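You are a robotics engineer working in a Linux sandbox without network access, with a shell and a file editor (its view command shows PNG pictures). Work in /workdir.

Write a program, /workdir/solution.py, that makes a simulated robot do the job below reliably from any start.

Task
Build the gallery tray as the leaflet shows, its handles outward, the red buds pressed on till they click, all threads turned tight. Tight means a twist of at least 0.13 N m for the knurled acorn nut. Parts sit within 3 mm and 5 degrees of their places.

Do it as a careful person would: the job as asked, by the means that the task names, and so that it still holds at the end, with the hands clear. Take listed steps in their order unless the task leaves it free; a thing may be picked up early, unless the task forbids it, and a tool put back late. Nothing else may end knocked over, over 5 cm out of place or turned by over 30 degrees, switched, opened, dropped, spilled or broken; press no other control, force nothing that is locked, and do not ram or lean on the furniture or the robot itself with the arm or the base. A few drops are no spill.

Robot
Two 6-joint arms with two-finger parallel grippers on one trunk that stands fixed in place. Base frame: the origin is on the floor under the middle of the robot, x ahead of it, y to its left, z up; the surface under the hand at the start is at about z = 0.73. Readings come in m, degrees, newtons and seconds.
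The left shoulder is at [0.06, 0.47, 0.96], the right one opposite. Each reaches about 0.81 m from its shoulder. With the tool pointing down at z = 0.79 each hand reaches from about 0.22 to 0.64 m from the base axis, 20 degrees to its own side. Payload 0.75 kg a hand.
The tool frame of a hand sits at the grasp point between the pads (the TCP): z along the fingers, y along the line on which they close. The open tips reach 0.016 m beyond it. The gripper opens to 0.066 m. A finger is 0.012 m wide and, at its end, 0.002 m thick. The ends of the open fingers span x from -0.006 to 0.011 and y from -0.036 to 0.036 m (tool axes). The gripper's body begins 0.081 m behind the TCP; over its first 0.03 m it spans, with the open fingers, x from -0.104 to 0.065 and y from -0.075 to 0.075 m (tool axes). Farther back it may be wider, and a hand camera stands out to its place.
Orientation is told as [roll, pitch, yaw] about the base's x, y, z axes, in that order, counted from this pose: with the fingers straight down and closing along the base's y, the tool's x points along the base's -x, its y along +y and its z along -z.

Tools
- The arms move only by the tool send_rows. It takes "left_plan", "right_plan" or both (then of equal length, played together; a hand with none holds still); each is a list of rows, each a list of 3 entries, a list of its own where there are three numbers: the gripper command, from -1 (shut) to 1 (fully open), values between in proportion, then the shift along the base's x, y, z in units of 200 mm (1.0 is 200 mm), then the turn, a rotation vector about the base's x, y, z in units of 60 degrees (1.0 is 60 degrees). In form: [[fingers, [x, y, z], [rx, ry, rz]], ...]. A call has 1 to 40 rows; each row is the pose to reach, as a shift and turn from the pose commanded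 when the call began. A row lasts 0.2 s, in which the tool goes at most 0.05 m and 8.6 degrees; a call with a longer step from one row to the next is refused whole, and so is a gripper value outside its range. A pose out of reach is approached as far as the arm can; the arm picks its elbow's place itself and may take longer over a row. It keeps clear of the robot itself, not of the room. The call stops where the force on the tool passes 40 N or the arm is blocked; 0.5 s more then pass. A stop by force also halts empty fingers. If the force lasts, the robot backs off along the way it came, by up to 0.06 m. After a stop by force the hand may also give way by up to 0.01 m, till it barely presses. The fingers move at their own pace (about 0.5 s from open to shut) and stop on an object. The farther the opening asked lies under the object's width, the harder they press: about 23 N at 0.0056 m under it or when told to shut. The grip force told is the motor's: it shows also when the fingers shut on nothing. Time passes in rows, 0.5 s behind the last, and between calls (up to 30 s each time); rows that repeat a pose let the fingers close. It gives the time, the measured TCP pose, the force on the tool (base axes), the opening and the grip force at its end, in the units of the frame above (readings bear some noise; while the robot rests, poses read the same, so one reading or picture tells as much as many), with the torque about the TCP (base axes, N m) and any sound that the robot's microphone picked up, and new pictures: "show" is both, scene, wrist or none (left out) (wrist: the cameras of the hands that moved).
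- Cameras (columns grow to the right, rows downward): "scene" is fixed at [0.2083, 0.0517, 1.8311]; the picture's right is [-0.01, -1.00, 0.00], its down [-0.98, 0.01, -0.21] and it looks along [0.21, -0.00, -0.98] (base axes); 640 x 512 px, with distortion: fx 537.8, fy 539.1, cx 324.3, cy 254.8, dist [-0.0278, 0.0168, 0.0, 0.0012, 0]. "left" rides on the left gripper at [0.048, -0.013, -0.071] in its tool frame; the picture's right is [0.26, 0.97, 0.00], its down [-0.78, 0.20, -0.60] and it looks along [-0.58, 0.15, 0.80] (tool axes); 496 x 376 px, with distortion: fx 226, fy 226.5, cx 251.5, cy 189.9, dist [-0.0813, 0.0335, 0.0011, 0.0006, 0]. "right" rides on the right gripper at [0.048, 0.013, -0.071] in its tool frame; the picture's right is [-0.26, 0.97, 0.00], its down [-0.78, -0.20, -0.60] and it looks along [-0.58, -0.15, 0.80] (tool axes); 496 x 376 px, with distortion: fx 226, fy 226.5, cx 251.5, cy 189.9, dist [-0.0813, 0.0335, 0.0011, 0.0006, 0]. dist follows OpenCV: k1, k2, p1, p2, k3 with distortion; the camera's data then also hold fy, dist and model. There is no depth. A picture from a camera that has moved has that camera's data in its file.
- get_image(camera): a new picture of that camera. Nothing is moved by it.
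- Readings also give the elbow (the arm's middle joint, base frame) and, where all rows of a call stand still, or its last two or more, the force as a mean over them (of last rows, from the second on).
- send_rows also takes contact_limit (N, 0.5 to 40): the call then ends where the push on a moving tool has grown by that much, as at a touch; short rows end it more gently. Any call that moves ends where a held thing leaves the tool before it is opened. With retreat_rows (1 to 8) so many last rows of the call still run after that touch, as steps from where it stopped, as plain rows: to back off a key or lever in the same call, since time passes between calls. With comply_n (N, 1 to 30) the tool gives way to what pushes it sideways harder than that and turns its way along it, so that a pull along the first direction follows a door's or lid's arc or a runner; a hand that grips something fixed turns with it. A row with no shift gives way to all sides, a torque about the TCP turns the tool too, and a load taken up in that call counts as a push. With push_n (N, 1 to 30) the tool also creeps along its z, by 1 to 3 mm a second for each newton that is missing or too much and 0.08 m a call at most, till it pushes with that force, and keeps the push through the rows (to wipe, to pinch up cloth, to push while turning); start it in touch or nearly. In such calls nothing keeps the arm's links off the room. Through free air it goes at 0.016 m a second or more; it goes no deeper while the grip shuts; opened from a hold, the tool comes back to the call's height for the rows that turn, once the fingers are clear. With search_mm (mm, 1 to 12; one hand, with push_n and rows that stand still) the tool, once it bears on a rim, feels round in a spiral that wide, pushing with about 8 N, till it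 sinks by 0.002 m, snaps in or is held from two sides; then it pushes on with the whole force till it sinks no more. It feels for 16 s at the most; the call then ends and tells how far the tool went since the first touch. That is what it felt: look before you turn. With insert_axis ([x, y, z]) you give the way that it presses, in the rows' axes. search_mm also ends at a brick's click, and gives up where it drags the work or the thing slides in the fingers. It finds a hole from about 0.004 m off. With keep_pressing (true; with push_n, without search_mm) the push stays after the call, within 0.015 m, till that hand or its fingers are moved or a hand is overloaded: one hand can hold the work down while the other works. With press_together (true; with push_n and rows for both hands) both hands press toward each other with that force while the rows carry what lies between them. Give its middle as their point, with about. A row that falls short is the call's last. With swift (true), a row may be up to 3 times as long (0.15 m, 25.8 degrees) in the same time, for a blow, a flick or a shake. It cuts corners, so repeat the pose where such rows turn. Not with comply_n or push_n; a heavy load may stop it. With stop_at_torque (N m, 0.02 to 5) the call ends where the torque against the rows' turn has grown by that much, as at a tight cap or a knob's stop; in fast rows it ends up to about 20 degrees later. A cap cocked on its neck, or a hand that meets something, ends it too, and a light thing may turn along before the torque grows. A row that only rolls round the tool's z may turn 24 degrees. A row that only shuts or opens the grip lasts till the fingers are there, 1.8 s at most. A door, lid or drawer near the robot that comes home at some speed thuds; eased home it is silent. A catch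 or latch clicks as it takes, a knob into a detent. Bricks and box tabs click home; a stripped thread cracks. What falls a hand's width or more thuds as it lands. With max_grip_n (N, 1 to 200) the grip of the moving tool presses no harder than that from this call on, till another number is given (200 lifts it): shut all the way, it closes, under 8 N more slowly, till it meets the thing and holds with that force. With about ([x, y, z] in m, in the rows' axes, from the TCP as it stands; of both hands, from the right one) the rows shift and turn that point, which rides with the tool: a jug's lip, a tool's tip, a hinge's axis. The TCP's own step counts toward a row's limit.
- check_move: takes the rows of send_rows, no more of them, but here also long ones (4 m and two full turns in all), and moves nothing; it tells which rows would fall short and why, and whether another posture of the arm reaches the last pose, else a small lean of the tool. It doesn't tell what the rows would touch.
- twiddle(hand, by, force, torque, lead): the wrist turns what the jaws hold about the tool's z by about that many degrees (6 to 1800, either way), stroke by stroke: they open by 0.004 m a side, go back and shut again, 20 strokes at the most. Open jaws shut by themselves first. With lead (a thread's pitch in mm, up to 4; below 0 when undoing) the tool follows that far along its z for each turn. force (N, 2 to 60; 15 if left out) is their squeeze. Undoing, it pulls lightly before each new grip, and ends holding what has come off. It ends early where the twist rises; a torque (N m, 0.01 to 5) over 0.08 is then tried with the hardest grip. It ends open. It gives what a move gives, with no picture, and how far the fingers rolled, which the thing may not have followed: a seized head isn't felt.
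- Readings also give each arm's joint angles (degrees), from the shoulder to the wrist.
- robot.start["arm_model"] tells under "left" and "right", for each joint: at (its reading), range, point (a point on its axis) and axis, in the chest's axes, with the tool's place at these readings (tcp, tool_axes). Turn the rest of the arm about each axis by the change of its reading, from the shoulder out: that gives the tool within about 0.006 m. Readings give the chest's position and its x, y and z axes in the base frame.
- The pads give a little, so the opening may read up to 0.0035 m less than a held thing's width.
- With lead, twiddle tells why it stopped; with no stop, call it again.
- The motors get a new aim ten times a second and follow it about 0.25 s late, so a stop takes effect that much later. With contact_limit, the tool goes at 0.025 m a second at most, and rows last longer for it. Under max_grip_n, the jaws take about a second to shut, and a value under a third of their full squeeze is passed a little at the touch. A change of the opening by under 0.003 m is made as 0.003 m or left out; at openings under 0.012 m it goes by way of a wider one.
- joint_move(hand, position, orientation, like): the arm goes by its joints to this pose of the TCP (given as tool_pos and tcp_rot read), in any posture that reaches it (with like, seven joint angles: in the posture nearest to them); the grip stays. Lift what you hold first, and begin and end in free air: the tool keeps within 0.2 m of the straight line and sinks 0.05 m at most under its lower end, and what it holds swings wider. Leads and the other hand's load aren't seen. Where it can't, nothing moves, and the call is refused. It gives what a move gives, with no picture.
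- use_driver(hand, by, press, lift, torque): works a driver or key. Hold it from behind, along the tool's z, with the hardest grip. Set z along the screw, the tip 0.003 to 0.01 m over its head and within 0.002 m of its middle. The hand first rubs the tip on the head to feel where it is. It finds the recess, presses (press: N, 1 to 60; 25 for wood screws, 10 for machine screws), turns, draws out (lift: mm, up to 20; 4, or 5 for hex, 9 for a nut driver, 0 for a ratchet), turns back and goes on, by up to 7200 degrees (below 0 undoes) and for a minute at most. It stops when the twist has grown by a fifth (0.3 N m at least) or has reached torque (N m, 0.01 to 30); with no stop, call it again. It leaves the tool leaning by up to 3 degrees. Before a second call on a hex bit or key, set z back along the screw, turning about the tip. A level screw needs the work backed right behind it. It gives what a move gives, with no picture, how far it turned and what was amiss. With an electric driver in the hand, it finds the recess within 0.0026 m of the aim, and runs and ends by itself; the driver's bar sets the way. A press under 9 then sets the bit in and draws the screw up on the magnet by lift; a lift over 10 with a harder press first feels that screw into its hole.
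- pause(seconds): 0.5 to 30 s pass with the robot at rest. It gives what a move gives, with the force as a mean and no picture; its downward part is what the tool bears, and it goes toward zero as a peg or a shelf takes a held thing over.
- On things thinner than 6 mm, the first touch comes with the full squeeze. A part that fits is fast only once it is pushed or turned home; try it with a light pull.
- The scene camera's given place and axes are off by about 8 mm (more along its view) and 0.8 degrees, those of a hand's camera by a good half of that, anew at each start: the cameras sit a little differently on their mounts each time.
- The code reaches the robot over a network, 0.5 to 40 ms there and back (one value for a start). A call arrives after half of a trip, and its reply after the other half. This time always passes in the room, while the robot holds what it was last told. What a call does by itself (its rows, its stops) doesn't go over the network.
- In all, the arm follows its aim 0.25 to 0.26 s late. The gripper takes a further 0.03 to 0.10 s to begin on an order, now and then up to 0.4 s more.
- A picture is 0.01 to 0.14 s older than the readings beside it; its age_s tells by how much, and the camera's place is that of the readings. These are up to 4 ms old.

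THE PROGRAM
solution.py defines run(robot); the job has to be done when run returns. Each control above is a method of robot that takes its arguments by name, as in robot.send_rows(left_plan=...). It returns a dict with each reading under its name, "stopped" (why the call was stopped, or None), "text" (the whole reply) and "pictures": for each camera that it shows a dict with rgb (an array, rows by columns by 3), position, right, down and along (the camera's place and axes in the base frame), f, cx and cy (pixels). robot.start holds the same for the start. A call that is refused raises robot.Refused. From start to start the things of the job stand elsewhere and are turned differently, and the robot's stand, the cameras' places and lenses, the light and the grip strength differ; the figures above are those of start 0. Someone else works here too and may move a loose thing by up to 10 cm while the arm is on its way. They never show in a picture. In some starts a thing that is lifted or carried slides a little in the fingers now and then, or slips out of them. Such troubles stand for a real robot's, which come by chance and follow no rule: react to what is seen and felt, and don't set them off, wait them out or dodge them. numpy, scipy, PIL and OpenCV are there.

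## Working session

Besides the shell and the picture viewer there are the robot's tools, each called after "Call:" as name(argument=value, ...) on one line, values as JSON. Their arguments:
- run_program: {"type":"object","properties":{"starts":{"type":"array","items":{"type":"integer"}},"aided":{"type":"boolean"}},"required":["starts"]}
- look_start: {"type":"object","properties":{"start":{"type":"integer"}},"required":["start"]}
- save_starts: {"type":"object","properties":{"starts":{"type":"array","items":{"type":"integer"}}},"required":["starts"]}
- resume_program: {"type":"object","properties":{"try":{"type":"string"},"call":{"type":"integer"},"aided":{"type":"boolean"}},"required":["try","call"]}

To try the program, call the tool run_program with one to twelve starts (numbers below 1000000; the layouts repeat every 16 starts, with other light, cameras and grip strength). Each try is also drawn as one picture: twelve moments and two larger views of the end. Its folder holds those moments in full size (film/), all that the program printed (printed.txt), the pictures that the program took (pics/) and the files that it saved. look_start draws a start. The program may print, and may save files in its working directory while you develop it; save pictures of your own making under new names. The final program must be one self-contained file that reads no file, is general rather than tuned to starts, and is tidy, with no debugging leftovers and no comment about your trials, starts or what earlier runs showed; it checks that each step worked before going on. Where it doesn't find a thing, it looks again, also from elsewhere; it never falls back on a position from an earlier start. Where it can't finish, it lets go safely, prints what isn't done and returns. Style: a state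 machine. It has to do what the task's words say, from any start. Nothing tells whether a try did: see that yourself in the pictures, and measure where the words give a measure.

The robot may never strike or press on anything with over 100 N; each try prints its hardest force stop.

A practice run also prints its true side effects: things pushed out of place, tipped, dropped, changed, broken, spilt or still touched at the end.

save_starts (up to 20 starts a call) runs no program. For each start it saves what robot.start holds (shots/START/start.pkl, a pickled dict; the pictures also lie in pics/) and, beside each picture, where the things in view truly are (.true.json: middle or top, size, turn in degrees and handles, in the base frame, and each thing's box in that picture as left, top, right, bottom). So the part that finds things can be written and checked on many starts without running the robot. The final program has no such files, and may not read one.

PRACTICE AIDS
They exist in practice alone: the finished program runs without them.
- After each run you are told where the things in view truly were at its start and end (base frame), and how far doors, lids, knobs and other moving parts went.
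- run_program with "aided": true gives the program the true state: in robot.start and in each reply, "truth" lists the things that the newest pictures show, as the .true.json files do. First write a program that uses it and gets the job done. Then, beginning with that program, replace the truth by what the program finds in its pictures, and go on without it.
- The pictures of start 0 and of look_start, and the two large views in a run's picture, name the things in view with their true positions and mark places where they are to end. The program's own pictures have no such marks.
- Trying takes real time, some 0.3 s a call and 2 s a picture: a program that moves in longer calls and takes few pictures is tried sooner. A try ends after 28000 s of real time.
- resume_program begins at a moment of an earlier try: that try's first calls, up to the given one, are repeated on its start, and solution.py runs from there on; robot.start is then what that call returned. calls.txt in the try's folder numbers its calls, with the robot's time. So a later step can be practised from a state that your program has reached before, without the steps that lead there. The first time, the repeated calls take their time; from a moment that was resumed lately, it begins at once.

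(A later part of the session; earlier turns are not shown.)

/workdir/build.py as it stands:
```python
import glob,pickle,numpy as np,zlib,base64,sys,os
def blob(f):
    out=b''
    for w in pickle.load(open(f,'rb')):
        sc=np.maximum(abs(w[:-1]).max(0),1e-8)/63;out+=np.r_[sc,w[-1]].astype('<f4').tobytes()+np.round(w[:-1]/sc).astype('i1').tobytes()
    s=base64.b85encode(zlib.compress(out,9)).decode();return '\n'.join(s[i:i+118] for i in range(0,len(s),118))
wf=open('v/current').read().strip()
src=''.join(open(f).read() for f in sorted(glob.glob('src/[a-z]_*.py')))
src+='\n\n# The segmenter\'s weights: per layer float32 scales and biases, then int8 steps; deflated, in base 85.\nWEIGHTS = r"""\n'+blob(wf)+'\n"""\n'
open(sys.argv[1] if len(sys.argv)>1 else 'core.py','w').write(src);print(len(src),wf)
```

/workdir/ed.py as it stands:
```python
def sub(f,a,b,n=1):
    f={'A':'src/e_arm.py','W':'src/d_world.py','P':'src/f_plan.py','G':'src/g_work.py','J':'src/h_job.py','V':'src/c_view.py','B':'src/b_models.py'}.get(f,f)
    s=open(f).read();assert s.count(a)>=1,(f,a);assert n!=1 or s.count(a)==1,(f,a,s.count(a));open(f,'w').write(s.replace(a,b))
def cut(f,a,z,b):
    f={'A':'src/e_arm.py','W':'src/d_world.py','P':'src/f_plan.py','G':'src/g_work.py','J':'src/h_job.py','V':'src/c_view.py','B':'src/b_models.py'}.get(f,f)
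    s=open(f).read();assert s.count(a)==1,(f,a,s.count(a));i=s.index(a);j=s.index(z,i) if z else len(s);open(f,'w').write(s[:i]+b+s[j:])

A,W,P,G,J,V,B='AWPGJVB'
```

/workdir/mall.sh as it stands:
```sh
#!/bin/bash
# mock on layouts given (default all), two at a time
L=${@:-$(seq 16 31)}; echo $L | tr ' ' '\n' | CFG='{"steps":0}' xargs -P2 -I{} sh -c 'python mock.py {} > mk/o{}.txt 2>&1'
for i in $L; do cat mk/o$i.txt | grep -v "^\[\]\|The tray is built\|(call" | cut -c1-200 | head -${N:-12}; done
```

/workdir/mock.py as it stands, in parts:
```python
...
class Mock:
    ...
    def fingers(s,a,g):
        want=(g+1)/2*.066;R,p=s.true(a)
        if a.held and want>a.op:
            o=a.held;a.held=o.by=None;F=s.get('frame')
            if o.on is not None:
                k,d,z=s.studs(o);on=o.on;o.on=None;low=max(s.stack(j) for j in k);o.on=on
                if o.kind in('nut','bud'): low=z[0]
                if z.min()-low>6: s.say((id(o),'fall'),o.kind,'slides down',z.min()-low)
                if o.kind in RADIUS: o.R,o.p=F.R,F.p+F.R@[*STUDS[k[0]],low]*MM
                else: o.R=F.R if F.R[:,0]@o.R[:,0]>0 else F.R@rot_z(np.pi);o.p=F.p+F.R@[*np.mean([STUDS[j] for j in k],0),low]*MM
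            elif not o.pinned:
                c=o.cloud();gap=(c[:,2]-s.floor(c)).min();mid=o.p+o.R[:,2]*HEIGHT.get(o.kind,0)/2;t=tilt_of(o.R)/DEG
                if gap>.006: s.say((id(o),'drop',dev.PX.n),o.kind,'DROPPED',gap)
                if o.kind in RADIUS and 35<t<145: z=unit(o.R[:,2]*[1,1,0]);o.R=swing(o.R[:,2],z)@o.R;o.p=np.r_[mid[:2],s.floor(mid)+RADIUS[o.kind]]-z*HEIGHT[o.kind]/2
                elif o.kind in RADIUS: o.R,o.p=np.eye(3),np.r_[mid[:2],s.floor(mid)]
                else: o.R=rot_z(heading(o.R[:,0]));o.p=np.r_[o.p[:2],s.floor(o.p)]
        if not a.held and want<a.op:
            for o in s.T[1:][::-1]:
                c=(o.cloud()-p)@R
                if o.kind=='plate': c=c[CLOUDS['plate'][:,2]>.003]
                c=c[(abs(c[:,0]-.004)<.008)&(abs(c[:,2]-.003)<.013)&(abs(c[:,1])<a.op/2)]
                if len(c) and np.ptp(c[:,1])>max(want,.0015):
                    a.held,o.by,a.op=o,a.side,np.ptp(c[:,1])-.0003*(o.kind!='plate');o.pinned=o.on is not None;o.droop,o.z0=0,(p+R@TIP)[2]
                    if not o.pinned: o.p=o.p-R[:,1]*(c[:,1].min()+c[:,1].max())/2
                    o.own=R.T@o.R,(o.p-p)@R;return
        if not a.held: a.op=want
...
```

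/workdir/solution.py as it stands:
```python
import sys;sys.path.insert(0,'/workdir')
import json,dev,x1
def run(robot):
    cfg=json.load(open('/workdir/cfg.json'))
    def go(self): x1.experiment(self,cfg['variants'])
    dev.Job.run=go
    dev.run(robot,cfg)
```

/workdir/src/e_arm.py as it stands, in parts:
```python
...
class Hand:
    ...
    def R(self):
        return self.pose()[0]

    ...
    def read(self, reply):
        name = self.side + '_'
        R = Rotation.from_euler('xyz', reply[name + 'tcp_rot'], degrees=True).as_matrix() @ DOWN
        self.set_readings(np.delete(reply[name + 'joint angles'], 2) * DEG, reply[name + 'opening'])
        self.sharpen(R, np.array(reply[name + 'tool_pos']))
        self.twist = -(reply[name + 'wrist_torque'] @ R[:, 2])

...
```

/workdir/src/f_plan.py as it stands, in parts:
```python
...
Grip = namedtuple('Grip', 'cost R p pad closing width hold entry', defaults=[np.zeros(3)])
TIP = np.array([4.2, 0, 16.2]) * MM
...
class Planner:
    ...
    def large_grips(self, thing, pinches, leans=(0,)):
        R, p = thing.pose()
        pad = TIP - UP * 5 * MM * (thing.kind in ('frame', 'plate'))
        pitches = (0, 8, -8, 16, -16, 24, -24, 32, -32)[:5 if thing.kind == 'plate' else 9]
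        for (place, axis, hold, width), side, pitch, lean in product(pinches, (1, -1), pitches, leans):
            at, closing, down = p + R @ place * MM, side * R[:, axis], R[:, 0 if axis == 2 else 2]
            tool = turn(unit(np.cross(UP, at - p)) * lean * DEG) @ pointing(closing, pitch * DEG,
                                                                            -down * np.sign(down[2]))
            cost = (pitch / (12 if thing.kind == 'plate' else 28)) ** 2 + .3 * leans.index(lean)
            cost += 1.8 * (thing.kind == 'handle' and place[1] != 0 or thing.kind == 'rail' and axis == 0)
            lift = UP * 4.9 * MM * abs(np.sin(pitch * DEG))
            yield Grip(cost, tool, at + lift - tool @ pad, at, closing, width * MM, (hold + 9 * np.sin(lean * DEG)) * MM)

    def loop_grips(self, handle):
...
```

```bash
cd /workdir; for f in runs/04[02]_*/trace.txt runs/038_*/trace.txt; do awk '/ drag /{d=1} d&&/fingers \[\] ->/{printf "%s ", $NF; d=0}' $f; done; echo; python - <<'E'
from ed import *
sub(P,"""            yield Grip(cost, tool, at + lift - tool @ pad, at, closing, width * MM, (hold + 9 * np.sin(lean * DEG)) * MM)
""","""            yield Grip(cost, tool, at + lift - tool @ pad, at, closing, width * MM, (hold + lean / 8) * MM)
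""")
import re
s=open('mock.py').read()
s=s.replace("o.droop,o.z0=0,(p+R@TIP)[2]","o.droop,o.z0=(np.arcsin(abs(R[:,1]@o.R[:,2])) if o.kind=='plate' else 0),(p+R@TIP)[2]")
open('mock.py','w').write(s)
E
python build.py; time N=8 ./mall.sh 16 17 18 19 20 21 22 23 2>&1 | grep -v "hand in floor\|hits bud"
```

```text
5.3 4.9 4.8 2.6 4.8 2.7 2.7 4.8 4.9 2.5 2.6 2.7 2.6 5.1 5.0 4.6 2.6 2.6 2.8 2.6 4.8 4.8 2.6 2.6 2.6 2.8 2.7 
455839 v/w9.pkl
# 16
  MOCK 824 left hits frame -1.6
state done calls 885 sim 1290s real 88s cpu 86s setbacks 0
# 17
state done calls 869 sim 1277s real 78s cpu 76s setbacks 0
# 18
  MOCK 67 left hits frame -1.1
  MOCK 106 left hits frame -3.9
  MOCK 107 left hits frame -2.4
  MOCK 840 left hits frame -1.6
# 19
  MOCK 119 left hits frame -1.4
  MOCK 883 left hits frame -1.9
# 20
state done calls 838 sim 1221s real 71s cpu 69s setbacks 0
# 21
  MOCK 91 left hits frame -1.0
  MOCK 130 left hits frame -4.2
  MOCK 131 left hits frame -2.4
state done calls 904 sim 1318s real 83s cpu 80s setbacks 0
# 22
state done calls 947 sim 1382s real 102s cpu 99s setbacks 0
# 23
state done calls 918 sim 1348s real 94s cpu 92s setbacks 0
real	5m50.788s
user	11m3.063s
sys	0m3.428s
```

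```bash
cd /workdir; grep -h "^state\|Setback" mk/o18.txt mk/o19.txt; echo 24 25 26 27 28 29 30 31 | tr ' ' '\n' | CFG='{"steps":0,"until":["baluster"]}' xargs -P2 -I{} sh -c 'python mock.py {} > mk/o{}.txt 2>&1'; for i in $(seq 16 31); do echo $i $(grep -h "Setback" mk/o$i.txt | head -3) $(awk '/===== baluster/{exit} /grasp \[|drag \[/{gsub(/@.*/,"",$4); printf "%s%s ", substr($3,1,2), $4} /===== plate/{printf "| "}' mk/$i/trace.txt); done
```

```text
state done calls 901 sim 1299s real 80s cpu 79s setbacks 0
state done calls 933 sim 1371s real 84s cpu 81s setbacks 0
16 gr[handle gr[baluster | gr[plate dr[plate gr[plate
17 gr[handle | gr[plate dr[plate gr[plate
18 gr[baluster gr[baluster gr[frame | gr[plate dr[plate gr[plate
19 gr[handle gr[bud gr[baluster gr[baluster gr[baluster gr[baluster gr[frame | gr[plate dr[plate gr[plate
20 | gr[plate dr[plate gr[plate
21 gr[bud gr[baluster gr[baluster gr[baluster gr[frame | gr[plate dr[plate gr[plate
22 gr[baluster gr[handle gr[baluster gr[baluster | gr[plate dr[plate gr[plate
23 gr[handle gr[baluster | gr[plate dr[plate gr[plate
24 gr[handle gr[bud | gr[plate dr[plate gr[plate
25 gr[handle | gr[plate dr[plate gr[plate
26 gr[handle gr[baluster gr[bud gr[frame gr[rosette gr[bud | gr[plate dr[plate gr[plate
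27 gr[handle gr[rosette | gr[plate dr[plate gr[plate
28 gr[baluster gr[baluster | gr[plate dr[plate gr[plate
29 gr[baluster gr[bud gr[frame | gr[plate dr[plate gr[plate
30 Setback in step "make_room": the fingers did not close on the frame. gr[baluster gr[frame gr[frame | gr[plate dr[plate gr[plate
31 gr[handle gr[bud gr[baluster gr[bud | gr[plate dr[plate gr[plate
```

```bash
cd /workdir; cat > endm.py <<'E'
import sys,glob,cv2,numpy as np
T=[]
for d in sorted(glob.glob(f'runs/{sys.argv[1]}_start*'),key=lambda s:int(s.split('start')[1])):
    im=cv2.imread(sorted(glob.glob(d+'/film/*.png'))[-1]);H,W=im.shape[:2]
    f=sorted(glob.glob(d+'/pics/*_left.png'),key=lambda s:int(s.split('/')[-1].split('_')[0]))[-1];w=cv2.imread(f)
    a=cv2.resize(im[0:int(H*.55),int(W*.3):int(W*.8)],(250,220),interpolation=cv2.INTER_CUBIC);b=cv2.resize(w,(290,220),interpolation=cv2.INTER_AREA)
    t=np.hstack([a,b]);cv2.putText(t,d.split('start')[1],(3,18),0,.7,(0,255,255),2);T.append(t)
while len(T)%3:T.append(T[0]*0)
cv2.imwrite('v/m.png',np.vstack([np.hstack(T[i:i+3]) for i in range(0,len(T),3)]));print(H,W)
E
rm -f v/m.png; python endm.py 043
```

```text
400 640
```

View /workdir/v/m.png

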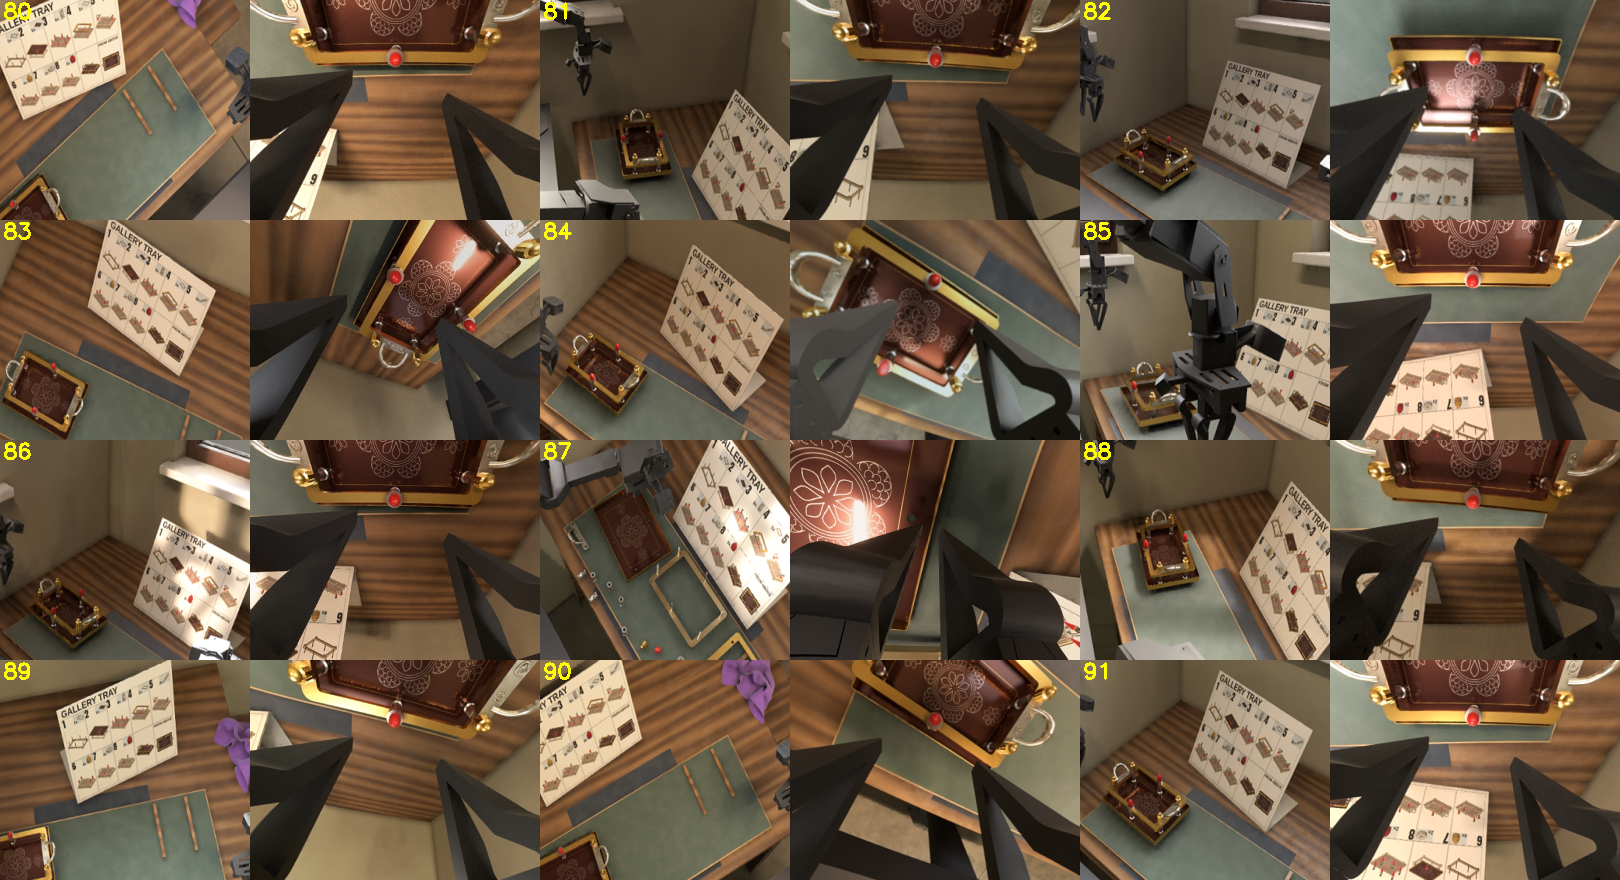

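```bash
cd /workdir; python build.py solution.py; cp solution.py sol_049.py; cp -r src src_049; awk 'length>120' src/*.py
```

```text
455839 v/w9.pkl
```

Call:
run_program(starts=[87,92,93,94,95,96,97,98,99,180,181,183], aided=false)

```text
start 87: the program ran to its end; ended at 325 s after 210 calls; force stops 0; side effects: none; picture: runs/049_start87/film.png
truly, at the start (base frame, m): cast foot frame middle [0.59, 0.045, 0.779], turned -90.0 degrees; chased oblong plate middle [0.59, 0.338, 0.747], turned -90.0 degrees; baluster middle [0.453, 0.175, 0.755], turned -90.0 degrees; baluster middle [0.362, 0.093, 0.755], turned -64.0 degrees; baluster middle [0.363, 0.283, 0.755], turned -147.0 degrees; baluster middle [0.331, 0.241, 0.738], turned -82.0 degrees; baluster middle [0.401, 0.168, 0.755], turned 3.0 degrees; baluster middle [0.337, 0.321, 0.738], turned 91.0 degrees; gallery rail middle [0.59, -0.252, 0.751], turned -90.0 degrees; scroll handle middle [0.412, -0.39, 0.756], turned -56.0 degrees; scroll handle middle [0.437, 0.449, 0.756], turned 179.0 degrees; rosette middle [0.468, -0.077, 0.744], turned -60.0 degrees; rosette middle [0.355, -0.02, 0.741], turned 13.0 degrees; knurled acorn nut middle [0.391, 0.023, 0.749], turned -171.0 degrees; knurled acorn nut middle [0.436, -0.247, 0.749], turned 172.0 degrees; knurled acorn nut middle [0.473, -0.167, 0.749], turned -59.0 degrees
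truly, at the end (base frame, m): cast foot frame middle [0.59, 0.045, 0.779], turned -90.0 degrees; chased oblong plate middle [0.581, 0.348, 0.747], turned -91.0 degrees; baluster middle [0.398, 0.226, 0.755], turned -111.0 degrees; baluster middle [0.362, 0.093, 0.755], turned -64.0 degrees; baluster middle [0.363, 0.283, 0.755], turned -147.0 degrees; baluster middle [0.331, 0.241, 0.738], turned -82.0 degrees; baluster middle [0.401, 0.168, 0.755], turned 3.0 degrees; baluster middle [0.337, 0.321, 0.738], turned 91.0 degrees; gallery rail middle [0.59, -0.252, 0.751], turned -90.0 degrees; scroll handle middle [0.412, -0.39, 0.756], turned -56.0 degrees; scroll handle middle [0.377, 0.426, 0.756], turned -180.0 degrees; rosette middle [0.468, -0.077, 0.744], turned -60.0 degrees; rosette middle [0.355, -0.02, 0.741], turned 13.0 degrees; knurled acorn nut middle [0.391, 0.026, 0.749], turned 99.0 degrees; knurled acorn nut middle [0.436, -0.245, 0.749], turned 83.0 degrees; knurled acorn nut middle [0.47, -0.168, 0.749], turned -148.0 degrees
Setback in step "plate": stopped in row 11 (left hand): the held thing left the tool; the commanded pose is now the measured one.
Setback in step "plate": stopped in row 11 (left hand): the held thing left the tool; the commanded pose is now the measured one.
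Setback in step "plate": stopped in row 2 (left hand): the held thing left the tool; the commanded pose is now the measured one.
Setback in step "plate": stopped in row 5 (left hand): the held thing left the tool; the commanded pose is now the measured one.
Setback in step "plate": stopped in row 11 (left hand): the held thing left the tool; the commanded pose is now the measured one.
Setback in step "plate": stopped in row 11 (left hand): the held thing left the tool; the commanded pose is now the measured one.
Setback in step "plate": stopped in row 11 (left hand): the held thing left the tool; the commanded pose is now the measured one.
Setback in step "plate": stopped in row 1 (left hand): the held thing left the tool; the commanded pose is now the measured one.
Setback in step "plate": stopped in row 11 (left hand): the held thing left the tool; the commanded pose is now the measured one.
Setback in step "plate": stopped in row 11 (left hand): the held thing left the tool; the commanded pose is now the measured one.
Giving up: the step "plate" does not work out.
Not done: 1 x plate, 6 x baluster, 1 x rail, 2 x handle, 4 x nut, 2 x rosette, 2 x bud

start 92: the program ran to its end; ended at 1504 s after 1052 calls; force stops 0; side effects: none; picture: runs/049_start92/film.png
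truly, at the start (base frame, m): cast foot frame middle [0.54, 0.095, 0.779], turned -90.0 degrees; chased oblong plate middle [0.593, 0.451, 0.747], turned -6.0 degrees; baluster middle [0.403, 0.225, 0.755], turned -90.0 degrees; baluster middle [0.488, 0.309, 0.755], turned -38.0 degrees; baluster middle [0.349, 0.371, 0.755], turned 48.0 degrees; baluster middle [0.536, 0.29, 0.755], turned 144.0 degrees; baluster middle [0.296, 0.132, 0.745], turned 119.0 degrees; baluster middle [0.383, 0.334, 0.755], turned 94.0 degrees; gallery rail middle [0.54, -0.202, 0.751], turned -90.0 degrees; scroll handle middle [0.372, -0.256, 0.756], turned -90.0 degrees; scroll handle middle [0.324, 0.479, 0.756], turned 152.0 degrees; rosette middle [0.403, -0.04, 0.744], turned -90.0 degrees; rosette middle [0.291, 0.086, 0.734], turned 146.0 degrees; knurled acorn nut middle [0.332, 0.03, 0.749], turned -102.0 degrees; knurled acorn nut middle [0.389, -0.308, 0.749], turned -85.0 degrees; knurled acorn nut middle [0.341, -0.076, 0.749], turned 88.0 degrees
truly, at the end (base frame, m): chased oblong plate middle [0.528, 0.385, 0.769], turned -93.0 degrees; baluster middle [0.479, 0.275, 0.78], turned -88.0 degrees; baluster middle [0.579, 0.494, 0.78], turned -71.0 degrees; baluster middle [0.602, 0.381, 0.78], turned 12.0 degrees; baluster middle [0.489, 0.498, 0.78], turned 111.0 degrees; baluster middle [0.569, 0.27, 0.78], turned 123.0 degrees; baluster middle [0.458, 0.387, 0.78], turned 90.0 degrees; gallery rail middle [0.529, 0.384, 0.799], turned -93.0 degrees; scroll handle middle [0.536, 0.512, 0.819], turned 87.0 degrees; scroll handle middle [0.523, 0.256, 0.819], turned -93.0 degrees; rosette middle [0.456, 0.387, 0.807], turned -26.0 degrees; rosette middle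 [0.602, 0.38, 0.807], turned -169.0 degrees; knurled acorn nut middle [0.569, 0.27, 0.822], turned -141.0 degrees; knurled acorn nut middle [0.579, 0.494, 0.822], turned -45.0 degrees; knurled acorn nut middle [0.479, 0.274, 0.822], turned -137.0 degrees; knurled acorn nut middle [0.489, 0.498, 0.822], turned -91.0 degrees
Setback in step "handle": the fingers did not close on the handle.
The tray is built.

start 93: the program ran to its end; ended at 1561 s after 1089 calls; force stops 0; side effects: none; picture: runs/049_start93/film.png
truly, at the start (base frame, m): cast foot frame middle [0.593, 0.087, 0.774], turned 179.0 degrees; chased oblong plate middle [0.54, 0.438, 0.747], turned -90.0 degrees; baluster middle [0.506, 0.245, 0.755], turned -98.0 degrees; baluster middle [0.33, 0.223, 0.755], turned 76.0 degrees; baluster middle [0.323, 0.419, 0.755], turned 180.0 degrees; baluster middle [0.407, 0.357, 0.755], turned 34.0 degrees; baluster middle [0.356, 0.271, 0.755], turned 166.0 degrees; baluster middle [0.411, 0.423, 0.755], turned -174.0 degrees; gallery rail middle [0.54, -0.152, 0.751], turned -90.0 degrees; scroll handle middle [0.351, -0.208, 0.756], turned -99.0 degrees; scroll handle middle [0.374, 0.539, 0.756], turned 60.0 degrees; rosette middle [0.403, 0.01, 0.744], turned -90.0 degrees; rosette middle [0.288, 0.191, 0.734], turned 17.0 degrees; knurled acorn nut middle [0.335, 0.048, 0.749], turned -133.0 degrees; knurled acorn nut middle [0.352, -0.317, 0.742], turned -85.0 degrees; knurled acorn nut middle [0.284, 0.131, 0.739], turned 112.0 degrees
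truly, at the end (base frame, m): chased oblong plate middle [0.532, 0.426, 0.769], turned -91.0 degrees; baluster middle [0.486, 0.315, 0.78], turned -145.0 degrees; baluster middle [0.58, 0.537, 0.78], turned 169.0 degrees; baluster middle [0.605, 0.424, 0.78], turned 112.0 degrees; baluster middle [0.461, 0.427, 0.78], turned 48.0 degrees; baluster middle [0.575, 0.313, 0.78], turned 131.0 degrees; baluster middle [0.49, 0.538, 0.78], turned -159.0 degrees; gallery rail middle [0.533, 0.426, 0.799], turned -91.0 degrees; scroll handle middle [0.529, 0.298, 0.819], turned -92.0 degrees; scroll handle middle [0.536, 0.553, 0.819], turned 89.0 degrees; rosette middle [0.46, 0.426, 0.807], turned -4.0 degrees; rosette middle [0.605, 0.425, 0.807], turned 17.0 degrees; knurled acorn nut middle [0.49, 0.538, 0.822], turned 88.0 degrees; knurled acorn nut middle [0.58, 0.537, 0.822], turned 3.0 degrees; knurled acorn nut middle [0.485, 0.314, 0.822], turned -157.0 degrees; knurled acorn nut middle [0.575, 0.313, 0.822], turned -137.0 degrees
Setback in step "handle": the handle slipped out of the fingers.
Setback while freeing the hands: stopped in row 3 (left hand): the held thing left the tool; the commanded pose is now the measured one.
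The tray is built.

start 94: the program ran to its end; ended at 845 s after 556 calls; force stops 15, the hardest at 52 N; side effects: none; picture: runs/049_start94/film.png
truly, at the start (base frame, m): cast foot frame middle [0.618, 0.125, 0.775], turned 88.0 degrees; chased oblong plate middle [0.548, 0.439, 0.747], turned -90.0 degrees; baluster middle [0.625, 0.276, 0.755], turned -57.0 degrees; baluster middle [0.286, 0.167, 0.745], turned -116.0 degrees; baluster middle [0.298, 0.421, 0.745], turned 5.0 degrees; baluster middle [0.374, 0.339, 0.755], turned 165.0 degrees; baluster middle [0.293, 0.221, 0.745], turned -52.0 degrees; baluster middle [0.366, 0.424, 0.755], turned -139.0 degrees; gallery rail middle [0.55, -0.151, 0.751], turned -90.0 degrees; scroll handle middle [0.353, -0.268, 0.756], turned -173.0 degrees; scroll handle middle [0.34, 0.568, 0.756], turned -149.0 degrees; rosette middle [0.402, 0.029, 0.744], turned 29.0 degrees; rosette middle [0.336, 0.108, 0.744], turned 52.0 degrees; knurled acorn nut middle [0.355, -0.021, 0.749], turned 19.0 degrees; knurled acorn nut middle [0.387, -0.148, 0.749], turned 83.0 degrees; knurled acorn nut middle [0.302, 0.006, 0.739], turned 133.0 degrees
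truly, at the end (base frame, m): cast foot frame middle [0.527, 0.433, 0.779], turned 88.0 degrees; chased oblong plate middle [0.526, 0.434, 0.769], turned -92.0 degrees; baluster middle [0.487, 0.547, 0.78], turned -70.0 degrees; baluster middle [0.568, 0.319, 0.78], turned -118.0 degrees; baluster middle [0.599, 0.429, 0.78], turned -68.0 degrees; baluster middle [0.455, 0.437, 0.78], turned -162.0 degrees; baluster middle [0.577, 0.543, 0.78], turned -24.0 degrees; baluster middle [0.478, 0.323, 0.78], turned -172.0 degrees; gallery rail middle [0.528, 0.434, 0.799], turned -92.0 degrees; scroll handle middle [0.538, 0.521, 0.774], turned 87.0 degrees; scroll handle middle [0.522, 0.305, 0.819], turned -93.0 degrees; rosette middle [0.381, 0.306, 0.744], turned 8.0 degrees; rosette middle [0.337, 0.109, 0.744], turned 52.0 degrees; knurled acorn nut middle [0.357, -0.023, 0.749], turned -67.0 degrees; knurled acorn nut middle [0.39, -0.148, 0.749], turned 3.0 degrees; knurled acorn nut middle [0.302, 0.006, 0.739], turned 133.0 degrees
ts limit at 49 N (the readings are from after the stop); the commanded pose is now the measured one.
Setback in step "handle": there is no way to take the handle.
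Setback in step "handle": there is no way to take the handle.
Setback in step "handle": there is no way to take the handle.
Setback in step "handle": stopped in row 5 (left hand): the force on the tool passed its limit at 46 N (the readings are from after the stop); the commanded pose is now the measured one.
Setback in step "handle": stopped in row 5 (left hand): the force on the tool passed its limit at 46 N (the readings are from after the stop); the commanded pose is now the measured one.
Setback in step "handle": stopped in row 5 (left hand): the force on the tool passed its limit at 46 N (the readings are from after the stop); the commanded pose is now the measured one.
Setback in step "handle": there is no way to take the handle.
Setback in step "handle": there is no way to take the handle.
Setback in step "handle": the arm fell short of its aim.
Setback in step "handle": stopped in row 5 (left hand): the force on the tool passed its limit at 49 N (the readings are from after the stop); the commanded pose is now the measured one.
Setback in step "handle": there is no way to take the handle.
Setback in step "handle": stopped in row 5 (left hand): the force on the tool passed its limit at 40 N (the readings are from after the stop); the commanded pose is now the measured one.
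Setback in step "handle": stopped in row 5 (left hand): the force on the tool passed its limit at 51 N (the readings are from after the stop); the commanded pose is now the measured one.
Setback in step "handle": stopped in row 5 (left hand): the force on the tool passed its limit at 47 N (the readings are from after the stop); the commanded pose is now the measured one.
Setback in step "handle": stopped in row 5 (left hand): the force on the tool passed its limit at 52 N (the readings are from after the stop); the commanded pose is now the measured one.
Setback in step "handle": stopped in row 5 (left hand): the force on the tool passed its limit at 48 N (the readings are from after the stop); the commanded pose is now the measured one.
Setback in step "handle": stopped in row 5 (left hand): the force on the tool passed its limit at 45 N (the readings are from after the stop); the commanded pose is now the measured one.
Giving up: the step "handle" does not work out.
Not done: 1 x handle, 4 x nut, 2 x rosette, 2 x bud

start 95: the program ran to its end; ended at 1711 s after 1106 calls; force stops 0; side effects: none; picture: runs/049_start95/film.png
truly, at the start (base frame, m): cast foot frame middle [0.54, 0.045, 0.779], turned -90.0 degrees; chased oblong plate middle [0.54, 0.338, 0.747], turned -90.0 degrees; baluster middle [0.438, 0.174, 0.755], turned 165.0 degrees; baluster middle [0.338, 0.006, 0.755], turned -75.0 degrees; baluster middle [0.341, 0.461, 0.755], turned 31.0 degrees; baluster middle [0.366, 0.198, 0.755], turned 131.0 degrees; baluster middle [0.289, 0.198, 0.738], turned 88.0 degrees; baluster middle [0.331, 0.329, 0.755], turned -27.0 degrees; gallery rail middle [0.54, -0.252, 0.751], turned -90.0 degrees; scroll handle middle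 [0.399, -0.332, 0.756], turned 175.0 degrees; scroll handle middle [0.372, 0.396, 0.756], turned 90.0 degrees; rosette middle [0.403, -0.09, 0.744], turned -90.0 degrees; rosette middle [0.312, -0.144, 0.744], turned -170.0 degrees; knurled acorn nut middle [0.287, 0.048, 0.739], turned 165.0 degrees; knurled acorn nut middle [0.405, -0.248, 0.749], turned -139.0 degrees; knurled acorn nut middle [0.291, 0.125, 0.739], turned 32.0 degrees
truly, at the end (base frame, m): cast foot frame middle [0.488, 0.34, 0.779], turned -91.0 degrees; chased oblong plate middle [0.487, 0.341, 0.769], turned -91.0 degrees; baluster middle [0.53, 0.228, 0.78], turned -16.0 degrees; baluster middle [0.534, 0.452, 0.78], turned -21.0 degrees; baluster middle [0.442, 0.229, 0.78], turned 128.0 degrees; baluster middle [0.559, 0.339, 0.78], turned 80.0 degrees; baluster middle [0.444, 0.452, 0.78], turned 4.0 degrees; gallery rail middle [0.489, 0.341, 0.799], turned -91.0 degrees; scroll handle middle [0.49, 0.469, 0.819], turned 89.0 degrees; scroll handle middle [0.485, 0.212, 0.819], turned -91.0 degrees; rosette middle [0.415, 0.342, 0.807], turned 59.0 degrees; rosette middle [0.56, 0.339, 0.807], turned -99.0 degrees; knurled acorn nut middle [0.534, 0.452, 0.822], turned -175.0 degrees; knurled acorn nut middle [0.531, 0.228, 0.822], turned -147.0 degrees; knurled acorn nut middle [0.441, 0.229, 0.822], turned -171.0 degrees; knurled acorn nut middle [0.444, 0.453, 0.822], turned -3.0 degrees
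Setback in step "make_room": the handle is not where it was.
The tray is built.

start 96: the program ran to its end; ended at 1476 s after 1011 calls; force stops 0; side effects: none; picture: runs/049_start96/film.png
truly, at the start (base frame, m): cast foot frame middle [0.54, 0.045, 0.779], turned -90.0 degrees; chased oblong plate middle [0.54, 0.338, 0.747], turned -90.0 degrees; baluster middle [0.403, 0.175, 0.755], turned -90.0 degrees; baluster middle [0.349, 0.185, 0.755], turned 39.0 degrees; baluster middle [0.427, 0.282, 0.755], turned -90.0 degrees; baluster middle [0.285, 0.18, 0.738], turned 89.0 degrees; baluster middle [0.335, 0.08, 0.755], turned -31.0 degrees; baluster middle [0.349, 0.455, 0.755], turned 113.0 degrees; gallery rail middle [0.54, -0.252, 0.751], turned -90.0 degrees; scroll handle middle [0.372, -0.306, 0.756], turned -90.0 degrees; scroll handle middle [0.372, 0.396, 0.756], turned 90.0 degrees; rosette middle [0.391, -0.095, 0.744], turned -135.0 degrees; rosette middle [0.329, 0.135, 0.744], turned -148.0 degrees; knurled acorn nut middle [0.314, -0.144, 0.749], turned 62.0 degrees; knurled acorn nut middle [0.377, -0.253, 0.749], turned -16.0 degrees; knurled acorn nut middle [0.288, -0.021, 0.739], turned -105.0 degrees
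truly, at the end (base frame, m): chased oblong plate middle [0.505, 0.32, 0.769], turned -90.0 degrees; baluster middle [0.461, 0.207, 0.78], turned -81.0 degrees; baluster middle [0.434, 0.319, 0.78], turned 88.0 degrees; baluster middle [0.46, 0.431, 0.78], turned -98.0 degrees; baluster middle [0.578, 0.319, 0.78], turned 43.0 degrees; baluster middle [0.551, 0.207, 0.78], turned -31.0 degrees; baluster middle [0.551, 0.431, 0.78], turned 69.0 degrees; gallery rail middle [0.506, 0.319, 0.799], turned -90.0 degrees; scroll handle middle [0.506, 0.447, 0.819], turned 90.0 degrees; scroll handle middle [0.506, 0.191, 0.819], turned -91.0 degrees; rosette middle [0.578, 0.318, 0.807], turned -5.0 degrees; rosette middle [0.434, 0.319, 0.807], turned -126.0 degrees; knurled acorn nut middle [0.46, 0.431, 0.822], turned -85.0 degrees; knurled acorn nut middle [0.55, 0.431, 0.822], turned -144.0 degrees; knurled acorn nut middle [0.461, 0.207, 0.822], turned -111.0 degrees; knurled acorn nut middle [0.551, 0.207, 0.822], turned -135.0 degrees
Setback in step "nut": the nut is not where it was.
The tray is built.

start 97: the program ran to its end; ended at 1686 s after 1130 calls; force stops 0; side effects: none; picture: runs/049_start97/film.png
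truly, at the start (base frame, m): cast foot frame middle [0.54, 0.045, 0.779], turned -90.0 degrees; chased oblong plate middle [0.562, 0.33, 0.747], turned -88.0 degrees; baluster middle [0.403, 0.175, 0.755], turned -90.0 degrees; baluster middle [0.358, 0.268, 0.755], turned 39.0 degrees; baluster middle [0.375, 0.376, 0.755], turned 28.0 degrees; baluster middle [0.326, 0.023, 0.755], turned 138.0 degrees; baluster middle [0.312, -0.062, 0.755], turned 3.0 degrees; baluster middle [0.296, 0.297, 0.745], turned -90.0 degrees; gallery rail middle [0.54, -0.252, 0.751], turned -90.0 degrees; scroll handle middle [0.372, -0.306, 0.756], turned -90.0 degrees; scroll handle middle [0.398, 0.486, 0.756], turned 20.0 degrees; rosette middle [0.366, -0.08, 0.744], turned -59.0 degrees; rosette middle [0.319, 0.078, 0.744], turned -180.0 degrees; knurled acorn nut middle [0.335, -0.021, 0.749], turned -178.0 degrees; knurled acorn nut middle [0.419, -0.236, 0.749], turned -102.0 degrees; knurled acorn nut middle [0.396, -0.144, 0.749], turned -3.0 degrees
truly, at the end (base frame, m): chased oblong plate middle [0.516, 0.342, 0.769], turned -91.0 degrees; baluster middle [0.47, 0.23, 0.78], turned -82.0 degrees; baluster middle [0.444, 0.343, 0.78], turned 66.0 degrees; baluster middle [0.564, 0.452, 0.78], turned -4.0 degrees; baluster middle [0.559, 0.228, 0.78], turned -161.0 degrees; baluster middle [0.589, 0.339, 0.78], turned 4.0 degrees; baluster middle [0.475, 0.454, 0.78], turned -71.0 degrees; gallery rail middle [0.517, 0.342, 0.799], turned -92.0 degrees; scroll handle middle [0.52, 0.469, 0.819], turned 89.0 degrees; scroll handle middle [0.513, 0.213, 0.819], turned -92.0 degrees; rosette middle [0.589, 0.339, 0.807], turned -9.0 degrees; rosette middle [0.445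, 0.342, 0.807], turned -113.0 degrees; knurled acorn nut middle [0.474, 0.455, 0.822], turned -61.0 degrees; knurled acorn nut middle [0.564, 0.452, 0.822], turned -85.0 degrees; knurled acorn nut middle [0.559, 0.228, 0.822], turned 13.0 degrees; knurled acorn nut middle [0.469, 0.231, 0.822], turned -134.0 degrees
Setback in step "handle": stopped in row 23 (right hand): the held thing left the tool; the commanded pose is now the measured one.
Setback in step "nut": stopped in row 6 (right hand): the held thing left the tool; the commanded pose is now the measured one.
The tray is built.

start 98: the program ran to its end; ended at 2039 s after 1381 calls; force stops 0; side effects: none; picture: runs/049_start98/film.png
truly, at the start (base frame, m): cast foot frame middle [0.565, 0.08, 0.774], turned -10.0 degrees; chased oblong plate middle [0.587, 0.439, 0.747], turned -73.0 degrees; baluster middle [0.37, 0.226, 0.755], turned -164.0 degrees; baluster middle [0.324, 0.13, 0.755], turned 64.0 degrees; baluster middle [0.339, 0.327, 0.755], turned 180.0 degrees; baluster middle [0.441, 0.248, 0.755], turned 119.0 degrees; baluster middle [0.326, 0.271, 0.755], turned -47.0 degrees; baluster middle [0.418, 0.37, 0.755], turned 51.0 degrees; gallery rail middle [0.54, -0.202, 0.751], turned -90.0 degrees; scroll handle middle [0.403, -0.304, 0.756], turned 5.0 degrees; scroll handle middle [0.347, 0.477, 0.756], turned -57.0 degrees; rosette middle [0.403, -0.04, 0.744], turned -90.0 degrees; rosette middle [0.295, 0.066, 0.734], turned 126.0 degrees; knurled acorn nut middle [0.403, -0.095, 0.752], turned -90.0 degrees; knurled acorn nut middle [0.4, -0.204, 0.749], turned 176.0 degrees; knurled acorn nut middle [0.345, -0.095, 0.752], turned -90.0 degrees
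truly, at the end (base frame, m): cast foot frame middle [0.484, 0.333, 0.779], turned 89.0 degrees; chased oblong plate middle [0.484, 0.334, 0.769], turned -91.0 degrees; baluster middle [0.438, 0.221, 0.78], turned -164.0 degrees; baluster middle [0.528, 0.22, 0.78], turned 83.0 degrees; baluster middle [0.531, 0.444, 0.78], turned 169.0 degrees; baluster middle [0.412, 0.334, 0.78], turned 114.0 degrees; baluster middle [0.557, 0.332, 0.78], turned -67.0 degrees; baluster middle [0.441, 0.446, 0.78], turned 54.0 degrees; gallery rail middle [0.484, 0.333, 0.799], turned 90.0 degrees; scroll handle middle [0.486, 0.461, 0.819], turned 89.0 degrees; scroll handle middle [0.483, 0.206, 0.819], turned -91.0 degrees; rosette middle [0.413, 0.333, 0.807], turned -22.0 degrees; rosette middle [0.556, 0.333, 0.807], turned -175.0 degrees; knurled acorn nut middle [0.531, 0.445, 0.822], turned 12.0 degrees; knurled acorn nut middle [0.438, 0.222, 0.822], turned 54.0 degrees; knurled acorn nut middle [0.528, 0.221, 0.822], turned -114.0 degrees
Setback in step "make_room": the baluster is not where it was.
Setback in step "nut": stopped in row 3 (left hand): the held thing left the tool; the commanded pose is now the measured one.
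Setback in step "nut": the nut is not on its stud.
Setback in step "rosette": the fingers did not close on the rosette.
Giving up: the step "bud" does not work out.
Not done: 1 x bud

start 99: the program ran to its end; ended at 1775 s after 1211 calls; force stops 0; side effects: none; picture: runs/049_start99/film.png
truly, at the start (base frame, m): cast foot frame middle [0.562, 0.093, 0.774], turned 9.0 degrees; chased oblong plate middle [0.622, 0.373, 0.747], turned 91.0 degrees; baluster middle [0.403, 0.175, 0.755], turned -90.0 degrees; baluster middle [0.357, 0.233, 0.755], turned -169.0 degrees; baluster middle [0.411, 0.311, 0.755], turned 23.0 degrees; baluster middle [0.281, 0.076, 0.738], turned 88.0 degrees; baluster middle [0.339, 0.076, 0.755], turned 130.0 degrees; baluster middle [0.375, 0.273, 0.755], turned -177.0 degrees; gallery rail middle [0.54, -0.252, 0.751], turned -90.0 degrees; scroll handle middle [0.372, -0.306, 0.756], turned -90.0 degrees; scroll handle middle [0.324, 0.446, 0.756], turned -168.0 degrees; rosette middle [0.6, -0.061, 0.744], turned -74.0 degrees; rosette middle [0.298, 0.037, 0.734], turned 69.0 degrees; knurled acorn nut middle [0.433, -0.133, 0.749], turned -13.0 degrees; knurled acorn nut middle [0.363, -0.354, 0.749], turned 132.0 degrees; knurled acorn nut middle [0.298, -0.159, 0.739], turned -57.0 degrees
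truly, at the end (base frame, m): chased oblong plate middle [0.45, 0.267, 0.769], turned 88.0 degrees; baluster middle [0.522, 0.264, 0.78], turned -146.0 degrees; baluster middle [0.378, 0.269, 0.78], turned -160.0 degrees; baluster middle [0.5, 0.377, 0.78], turned 6.0 degrees; baluster middle [0.491, 0.153, 0.78], turned 78.0 degrees; baluster middle [0.401, 0.156, 0.78], turned 149.0 degrees; baluster middle [0.409, 0.38, 0.78], turned -148.0 degrees; gallery rail middle [0.45, 0.266, 0.799], turned 88.0 degrees; scroll handle middle [0.445, 0.138, 0.819], turned -93.0 degrees; scroll handle middle [0.456, 0.395, 0.819], turned 87.0 degrees; rosette middle [0.521, 0.263, 0.807], turned -25.0 degrees; rosette middle [0.378, 0.268, 0.807], turned 126.0 degrees; knurled acorn nut middle [0.409, 0.38, 0.822], turned -64.0 degrees; knurled acorn nut middle [0.491, 0.153, 0.822], turned -78.0 degrees; knurled acorn nut middle [0.401, 0.156, 0.822], turned -73.0 degrees; knurled acorn nut middle [0.499, 0.377, 0.822], turned 38.0 degrees
Setback in step "make_room": the baluster is not where it was.
Setback in step "handle": stopped in row 12 (right hand): the held thing left the tool; the commanded pose is now the measured one.
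Setback in step "handle": stopped in row 6 (left hand): the held thing left the tool; the commanded pose is now the measured one.
The tray is built.

start 180: the program ran to its end; ended at 1705 s after 1206 calls; force stops 0; side effects: none; picture: runs/049_start180/film.png
truly, at the start (base frame, m): cast foot frame middle [0.54, 0.095, 0.779], turned -90.0 degrees; chased oblong plate middle [0.54, 0.388, 0.747], turned -90.0 degrees; baluster middle [0.403, 0.225, 0.755], turned -90.0 degrees; baluster middle [0.325, 0.241, 0.755], turned -26.0 degrees; baluster middle [0.352, 0.344, 0.755], turned 171.0 degrees; baluster middle [0.301, 0.059, 0.745], turned -31.0 degrees; baluster middle [0.298, 0.189, 0.745], turned 63.0 degrees; baluster middle [0.39, 0.381, 0.755], turned -179.0 degrees; gallery rail middle [0.54, -0.202, 0.751], turned -90.0 degrees; scroll handle middle [0.375, -0.297, 0.756], turned 179.0 degrees; scroll handle middle [0.341, 0.496, 0.756], turned -35.0 degrees; rosette middle [0.403, -0.04, 0.744], turned -90.0 degrees; rosette middle [0.305, -0.048, 0.741], turned 116.0 degrees; knurled acorn nut middle [0.33, 0.001, 0.749], turned 119.0 degrees; knurled acorn nut middle [0.381, -0.198, 0.749], turned 134.0 degrees; knurled acorn nut middle [0.289, -0.131, 0.739], turned -108.0 degrees
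truly, at the end (base frame, m): chased oblong plate middle [0.506, 0.39, 0.769], turned -91.0 degrees; baluster middle [0.46, 0.278, 0.78], turned -90.0 degrees; baluster middle [0.553, 0.501, 0.78], turned 16.0 degrees; baluster middle [0.579, 0.389, 0.78], turned 63.0 degrees; baluster middle [0.435, 0.39, 0.78], turned -174.0 degrees; gallery rail middle [0.506, 0.39, 0.799], turned -90.0 degrees; scroll handle middle [0.508, 0.519, 0.819], turned 90.0 degrees; scroll handle middle [0.506, 0.262, 0.819], turned -91.0 degrees; rosette middle [0.435, 0.391, 0.807], turned -22.0 degrees; rosette middle [0.579, 0.389, 0.807], turned 139.0 degrees; knurled acorn nut middle [0.551, 0.277, 0.822], turned -122.0 degrees; knurled acorn nut middle [0.552, 0.501, 0.822], turned -87.0 degrees; knurled acorn nut middle [0.461, 0.278, 0.822], turned -65.0 degrees; enamel bud middle [0.435, 0.39, 0.822], turned -115.0 degrees; enamel bud middle [0.579, 0.389, 0.822], turned -168.0 degrees
Setback in step "nut": the nut is not on its stud.
Setback in step "nut": the nut is not where it was.
The tray is built.

start 181: the program ran to its end; ended at 1583 s after 1081 calls; force stops 0; side effects: none; picture: runs/049_start181/film.png
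truly, at the start (base frame, m): cast foot frame middle [0.585, 0.152, 0.774], turned 2.0 degrees; chased oblong plate middle [0.576, 0.4, 0.747], turned -94.0 degrees; baluster middle [0.386, 0.226, 0.755], turned -168.0 degrees; baluster middle [0.327, 0.109, 0.755], turned 95.0 degrees; baluster middle [0.366, 0.342, 0.755], turned -137.0 degrees; baluster middle [0.296, 0.159, 0.745], turned -111.0 degrees; baluster middle [0.421, 0.292, 0.755], turned -86.0 degrees; baluster middle [0.334, 0.388, 0.755], turned 134.0 degrees; gallery rail middle [0.54, -0.202, 0.751], turned -90.0 degrees; scroll handle middle [0.372, -0.315, 0.756], turned -44.0 degrees; scroll handle middle [0.325, 0.508, 0.756], turned 73.0 degrees; rosette middle [0.611, -0.04, 0.744], turned 124.0 degrees; rosette middle [0.324, -0.045, 0.744], turned 159.0 degrees; knurled acorn nut middle [0.315, 0.058, 0.749], turned 5.0 degrees; knurled acorn nut middle [0.419, -0.169, 0.749], turned 39.0 degrees; knurled acorn nut middle [0.399, -0.112, 0.749], turned -126.0 degrees
truly, at the end (base frame, m): cast foot frame middle [0.534, 0.385, 0.779], turned 91.0 degrees; chased oblong plate middle [0.533, 0.385, 0.769], turned -89.0 degrees; baluster middle [0.491, 0.272, 0.78], turned -168.0 degrees; baluster middle [0.581, 0.274, 0.78], turned 94.0 degrees; baluster middle [0.487, 0.496, 0.78], turned -96.0 degrees; baluster middle [0.606, 0.385, 0.78], turned -110.0 degrees; baluster middle [0.577, 0.497, 0.78], turned 102.0 degrees; gallery rail middle [0.534, 0.385, 0.799], turned -89.0 degrees; scroll handle middle [0.535, 0.257, 0.819], turned -89.0 degrees; scroll handle middle [0.531, 0.513, 0.819], turned 91.0 degrees; rosette middle [0.462, 0.383, 0.807], turned 129.0 degrees; rosette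 middle [0.606, 0.387, 0.807], turned -93.0 degrees; knurled acorn nut middle [0.488, 0.496, 0.822], turned 0.0 degrees; knurled acorn nut middle [0.49, 0.272, 0.822], turned -149.0 degrees; knurled acorn nut middle [0.58, 0.273, 0.822], turned -107.0 degrees; knurled acorn nut middle [0.578, 0.497, 0.822], turned -94.0 degrees
Setback in step "make_room": the rosette is not where it was.
Setback in step "rosette": there is no way to take the rosette.
The tray is built.

start 183: the program ran to its end; ended at 2097 s after 1330 calls; force stops 0; side effects: none; picture: runs/049_start183/film.png
truly, at the start (base frame, m): cast foot frame middle [0.59, 0.045, 0.779], turned -90.0 degrees; chased oblong plate middle [0.59, 0.338, 0.747], turned -90.0 degrees; baluster middle [0.453, 0.175, 0.755], turned -90.0 degrees; baluster middle [0.362, 0.093, 0.755], turned -64.0 degrees; baluster middle [0.363, 0.283, 0.755], turned -147.0 degrees; baluster middle [0.331, 0.241, 0.738], turned -82.0 degrees; baluster middle [0.401, 0.168, 0.755], turned 3.0 degrees; baluster middle [0.337, 0.321, 0.738], turned 91.0 degrees; gallery rail middle [0.59, -0.252, 0.751], turned -90.0 degrees; scroll handle middle [0.412, -0.39, 0.756], turned -56.0 degrees; scroll handle middle [0.437, 0.449, 0.756], turned 179.0 degrees; rosette middle [0.468, -0.077, 0.744], turned -60.0 degrees; rosette middle [0.355, -0.02, 0.741], turned 13.0 degrees; knurled acorn nut middle [0.391, 0.023, 0.749], turned -171.0 degrees; knurled acorn nut middle [0.436, -0.247, 0.749], turned 172.0 degrees; knurled acorn nut middle [0.473, -0.167, 0.749], turned -59.0 degrees
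truly, at the end (base frame, m): cast foot frame middle [0.436, 0.411, 0.774], turned -70.0 degrees; chased oblong plate middle [0.436, 0.41, 0.764], turned -70.0 degrees; baluster middle [0.369, 0.387, 0.775], turned -55.0 degrees; baluster middle [0.441, 0.532, 0.77], turned 1.0 degrees; baluster middle [0.357, 0.502, 0.77], turned -97.0 degrees; baluster middle [0.504, 0.436, 0.775], turned 31.0 degrees; baluster middle [0.432, 0.291, 0.78], turned 30.0 degrees; gallery rail middle [0.436, 0.413, 0.794], turned -70.0 degrees; scroll handle middle [0.392, 0.535, 0.808], turned 110.0 degrees; scroll handle middle [0.479, 0.293, 0.82], turned -70.0 degrees; rosette middle [0.378, 0.324, 0.744], turned -41.0 degrees; rosette middle [0.504, 0.436, 0.802], turned 101.0 degrees; knurled acorn nut middle [0.44, 0.533, 0.812], turned -106.0 degrees; knurled acorn nut middle [0.356, 0.503, 0.812], turned -41.0 degrees; knurled acorn nut middle [0.431, 0.292, 0.822], turned 19.0 degrees; knurled acorn nut middle [0.516, 0.323, 0.822], turned 120.0 degrees
Setback in step "baluster": there is no way to take the baluster.
Setback in step "nut": the frame is not where it was.
Setback in step "draw": there is no way to take the plate.
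Setback in step "draw": there is no way to take the plate.
Setback in step "draw": there is no way to take the plate.
Setback in step "draw": there is no way to take the plate.
Setback in step "nut": the nut is not where it was.
Setback in step "nut": there is no way to take the nut.
Setback in step "nut": the nut is not where it was.
Giving up: no loose rosette is to be found.
Not done: 1 x rosette, 2 x bud
```

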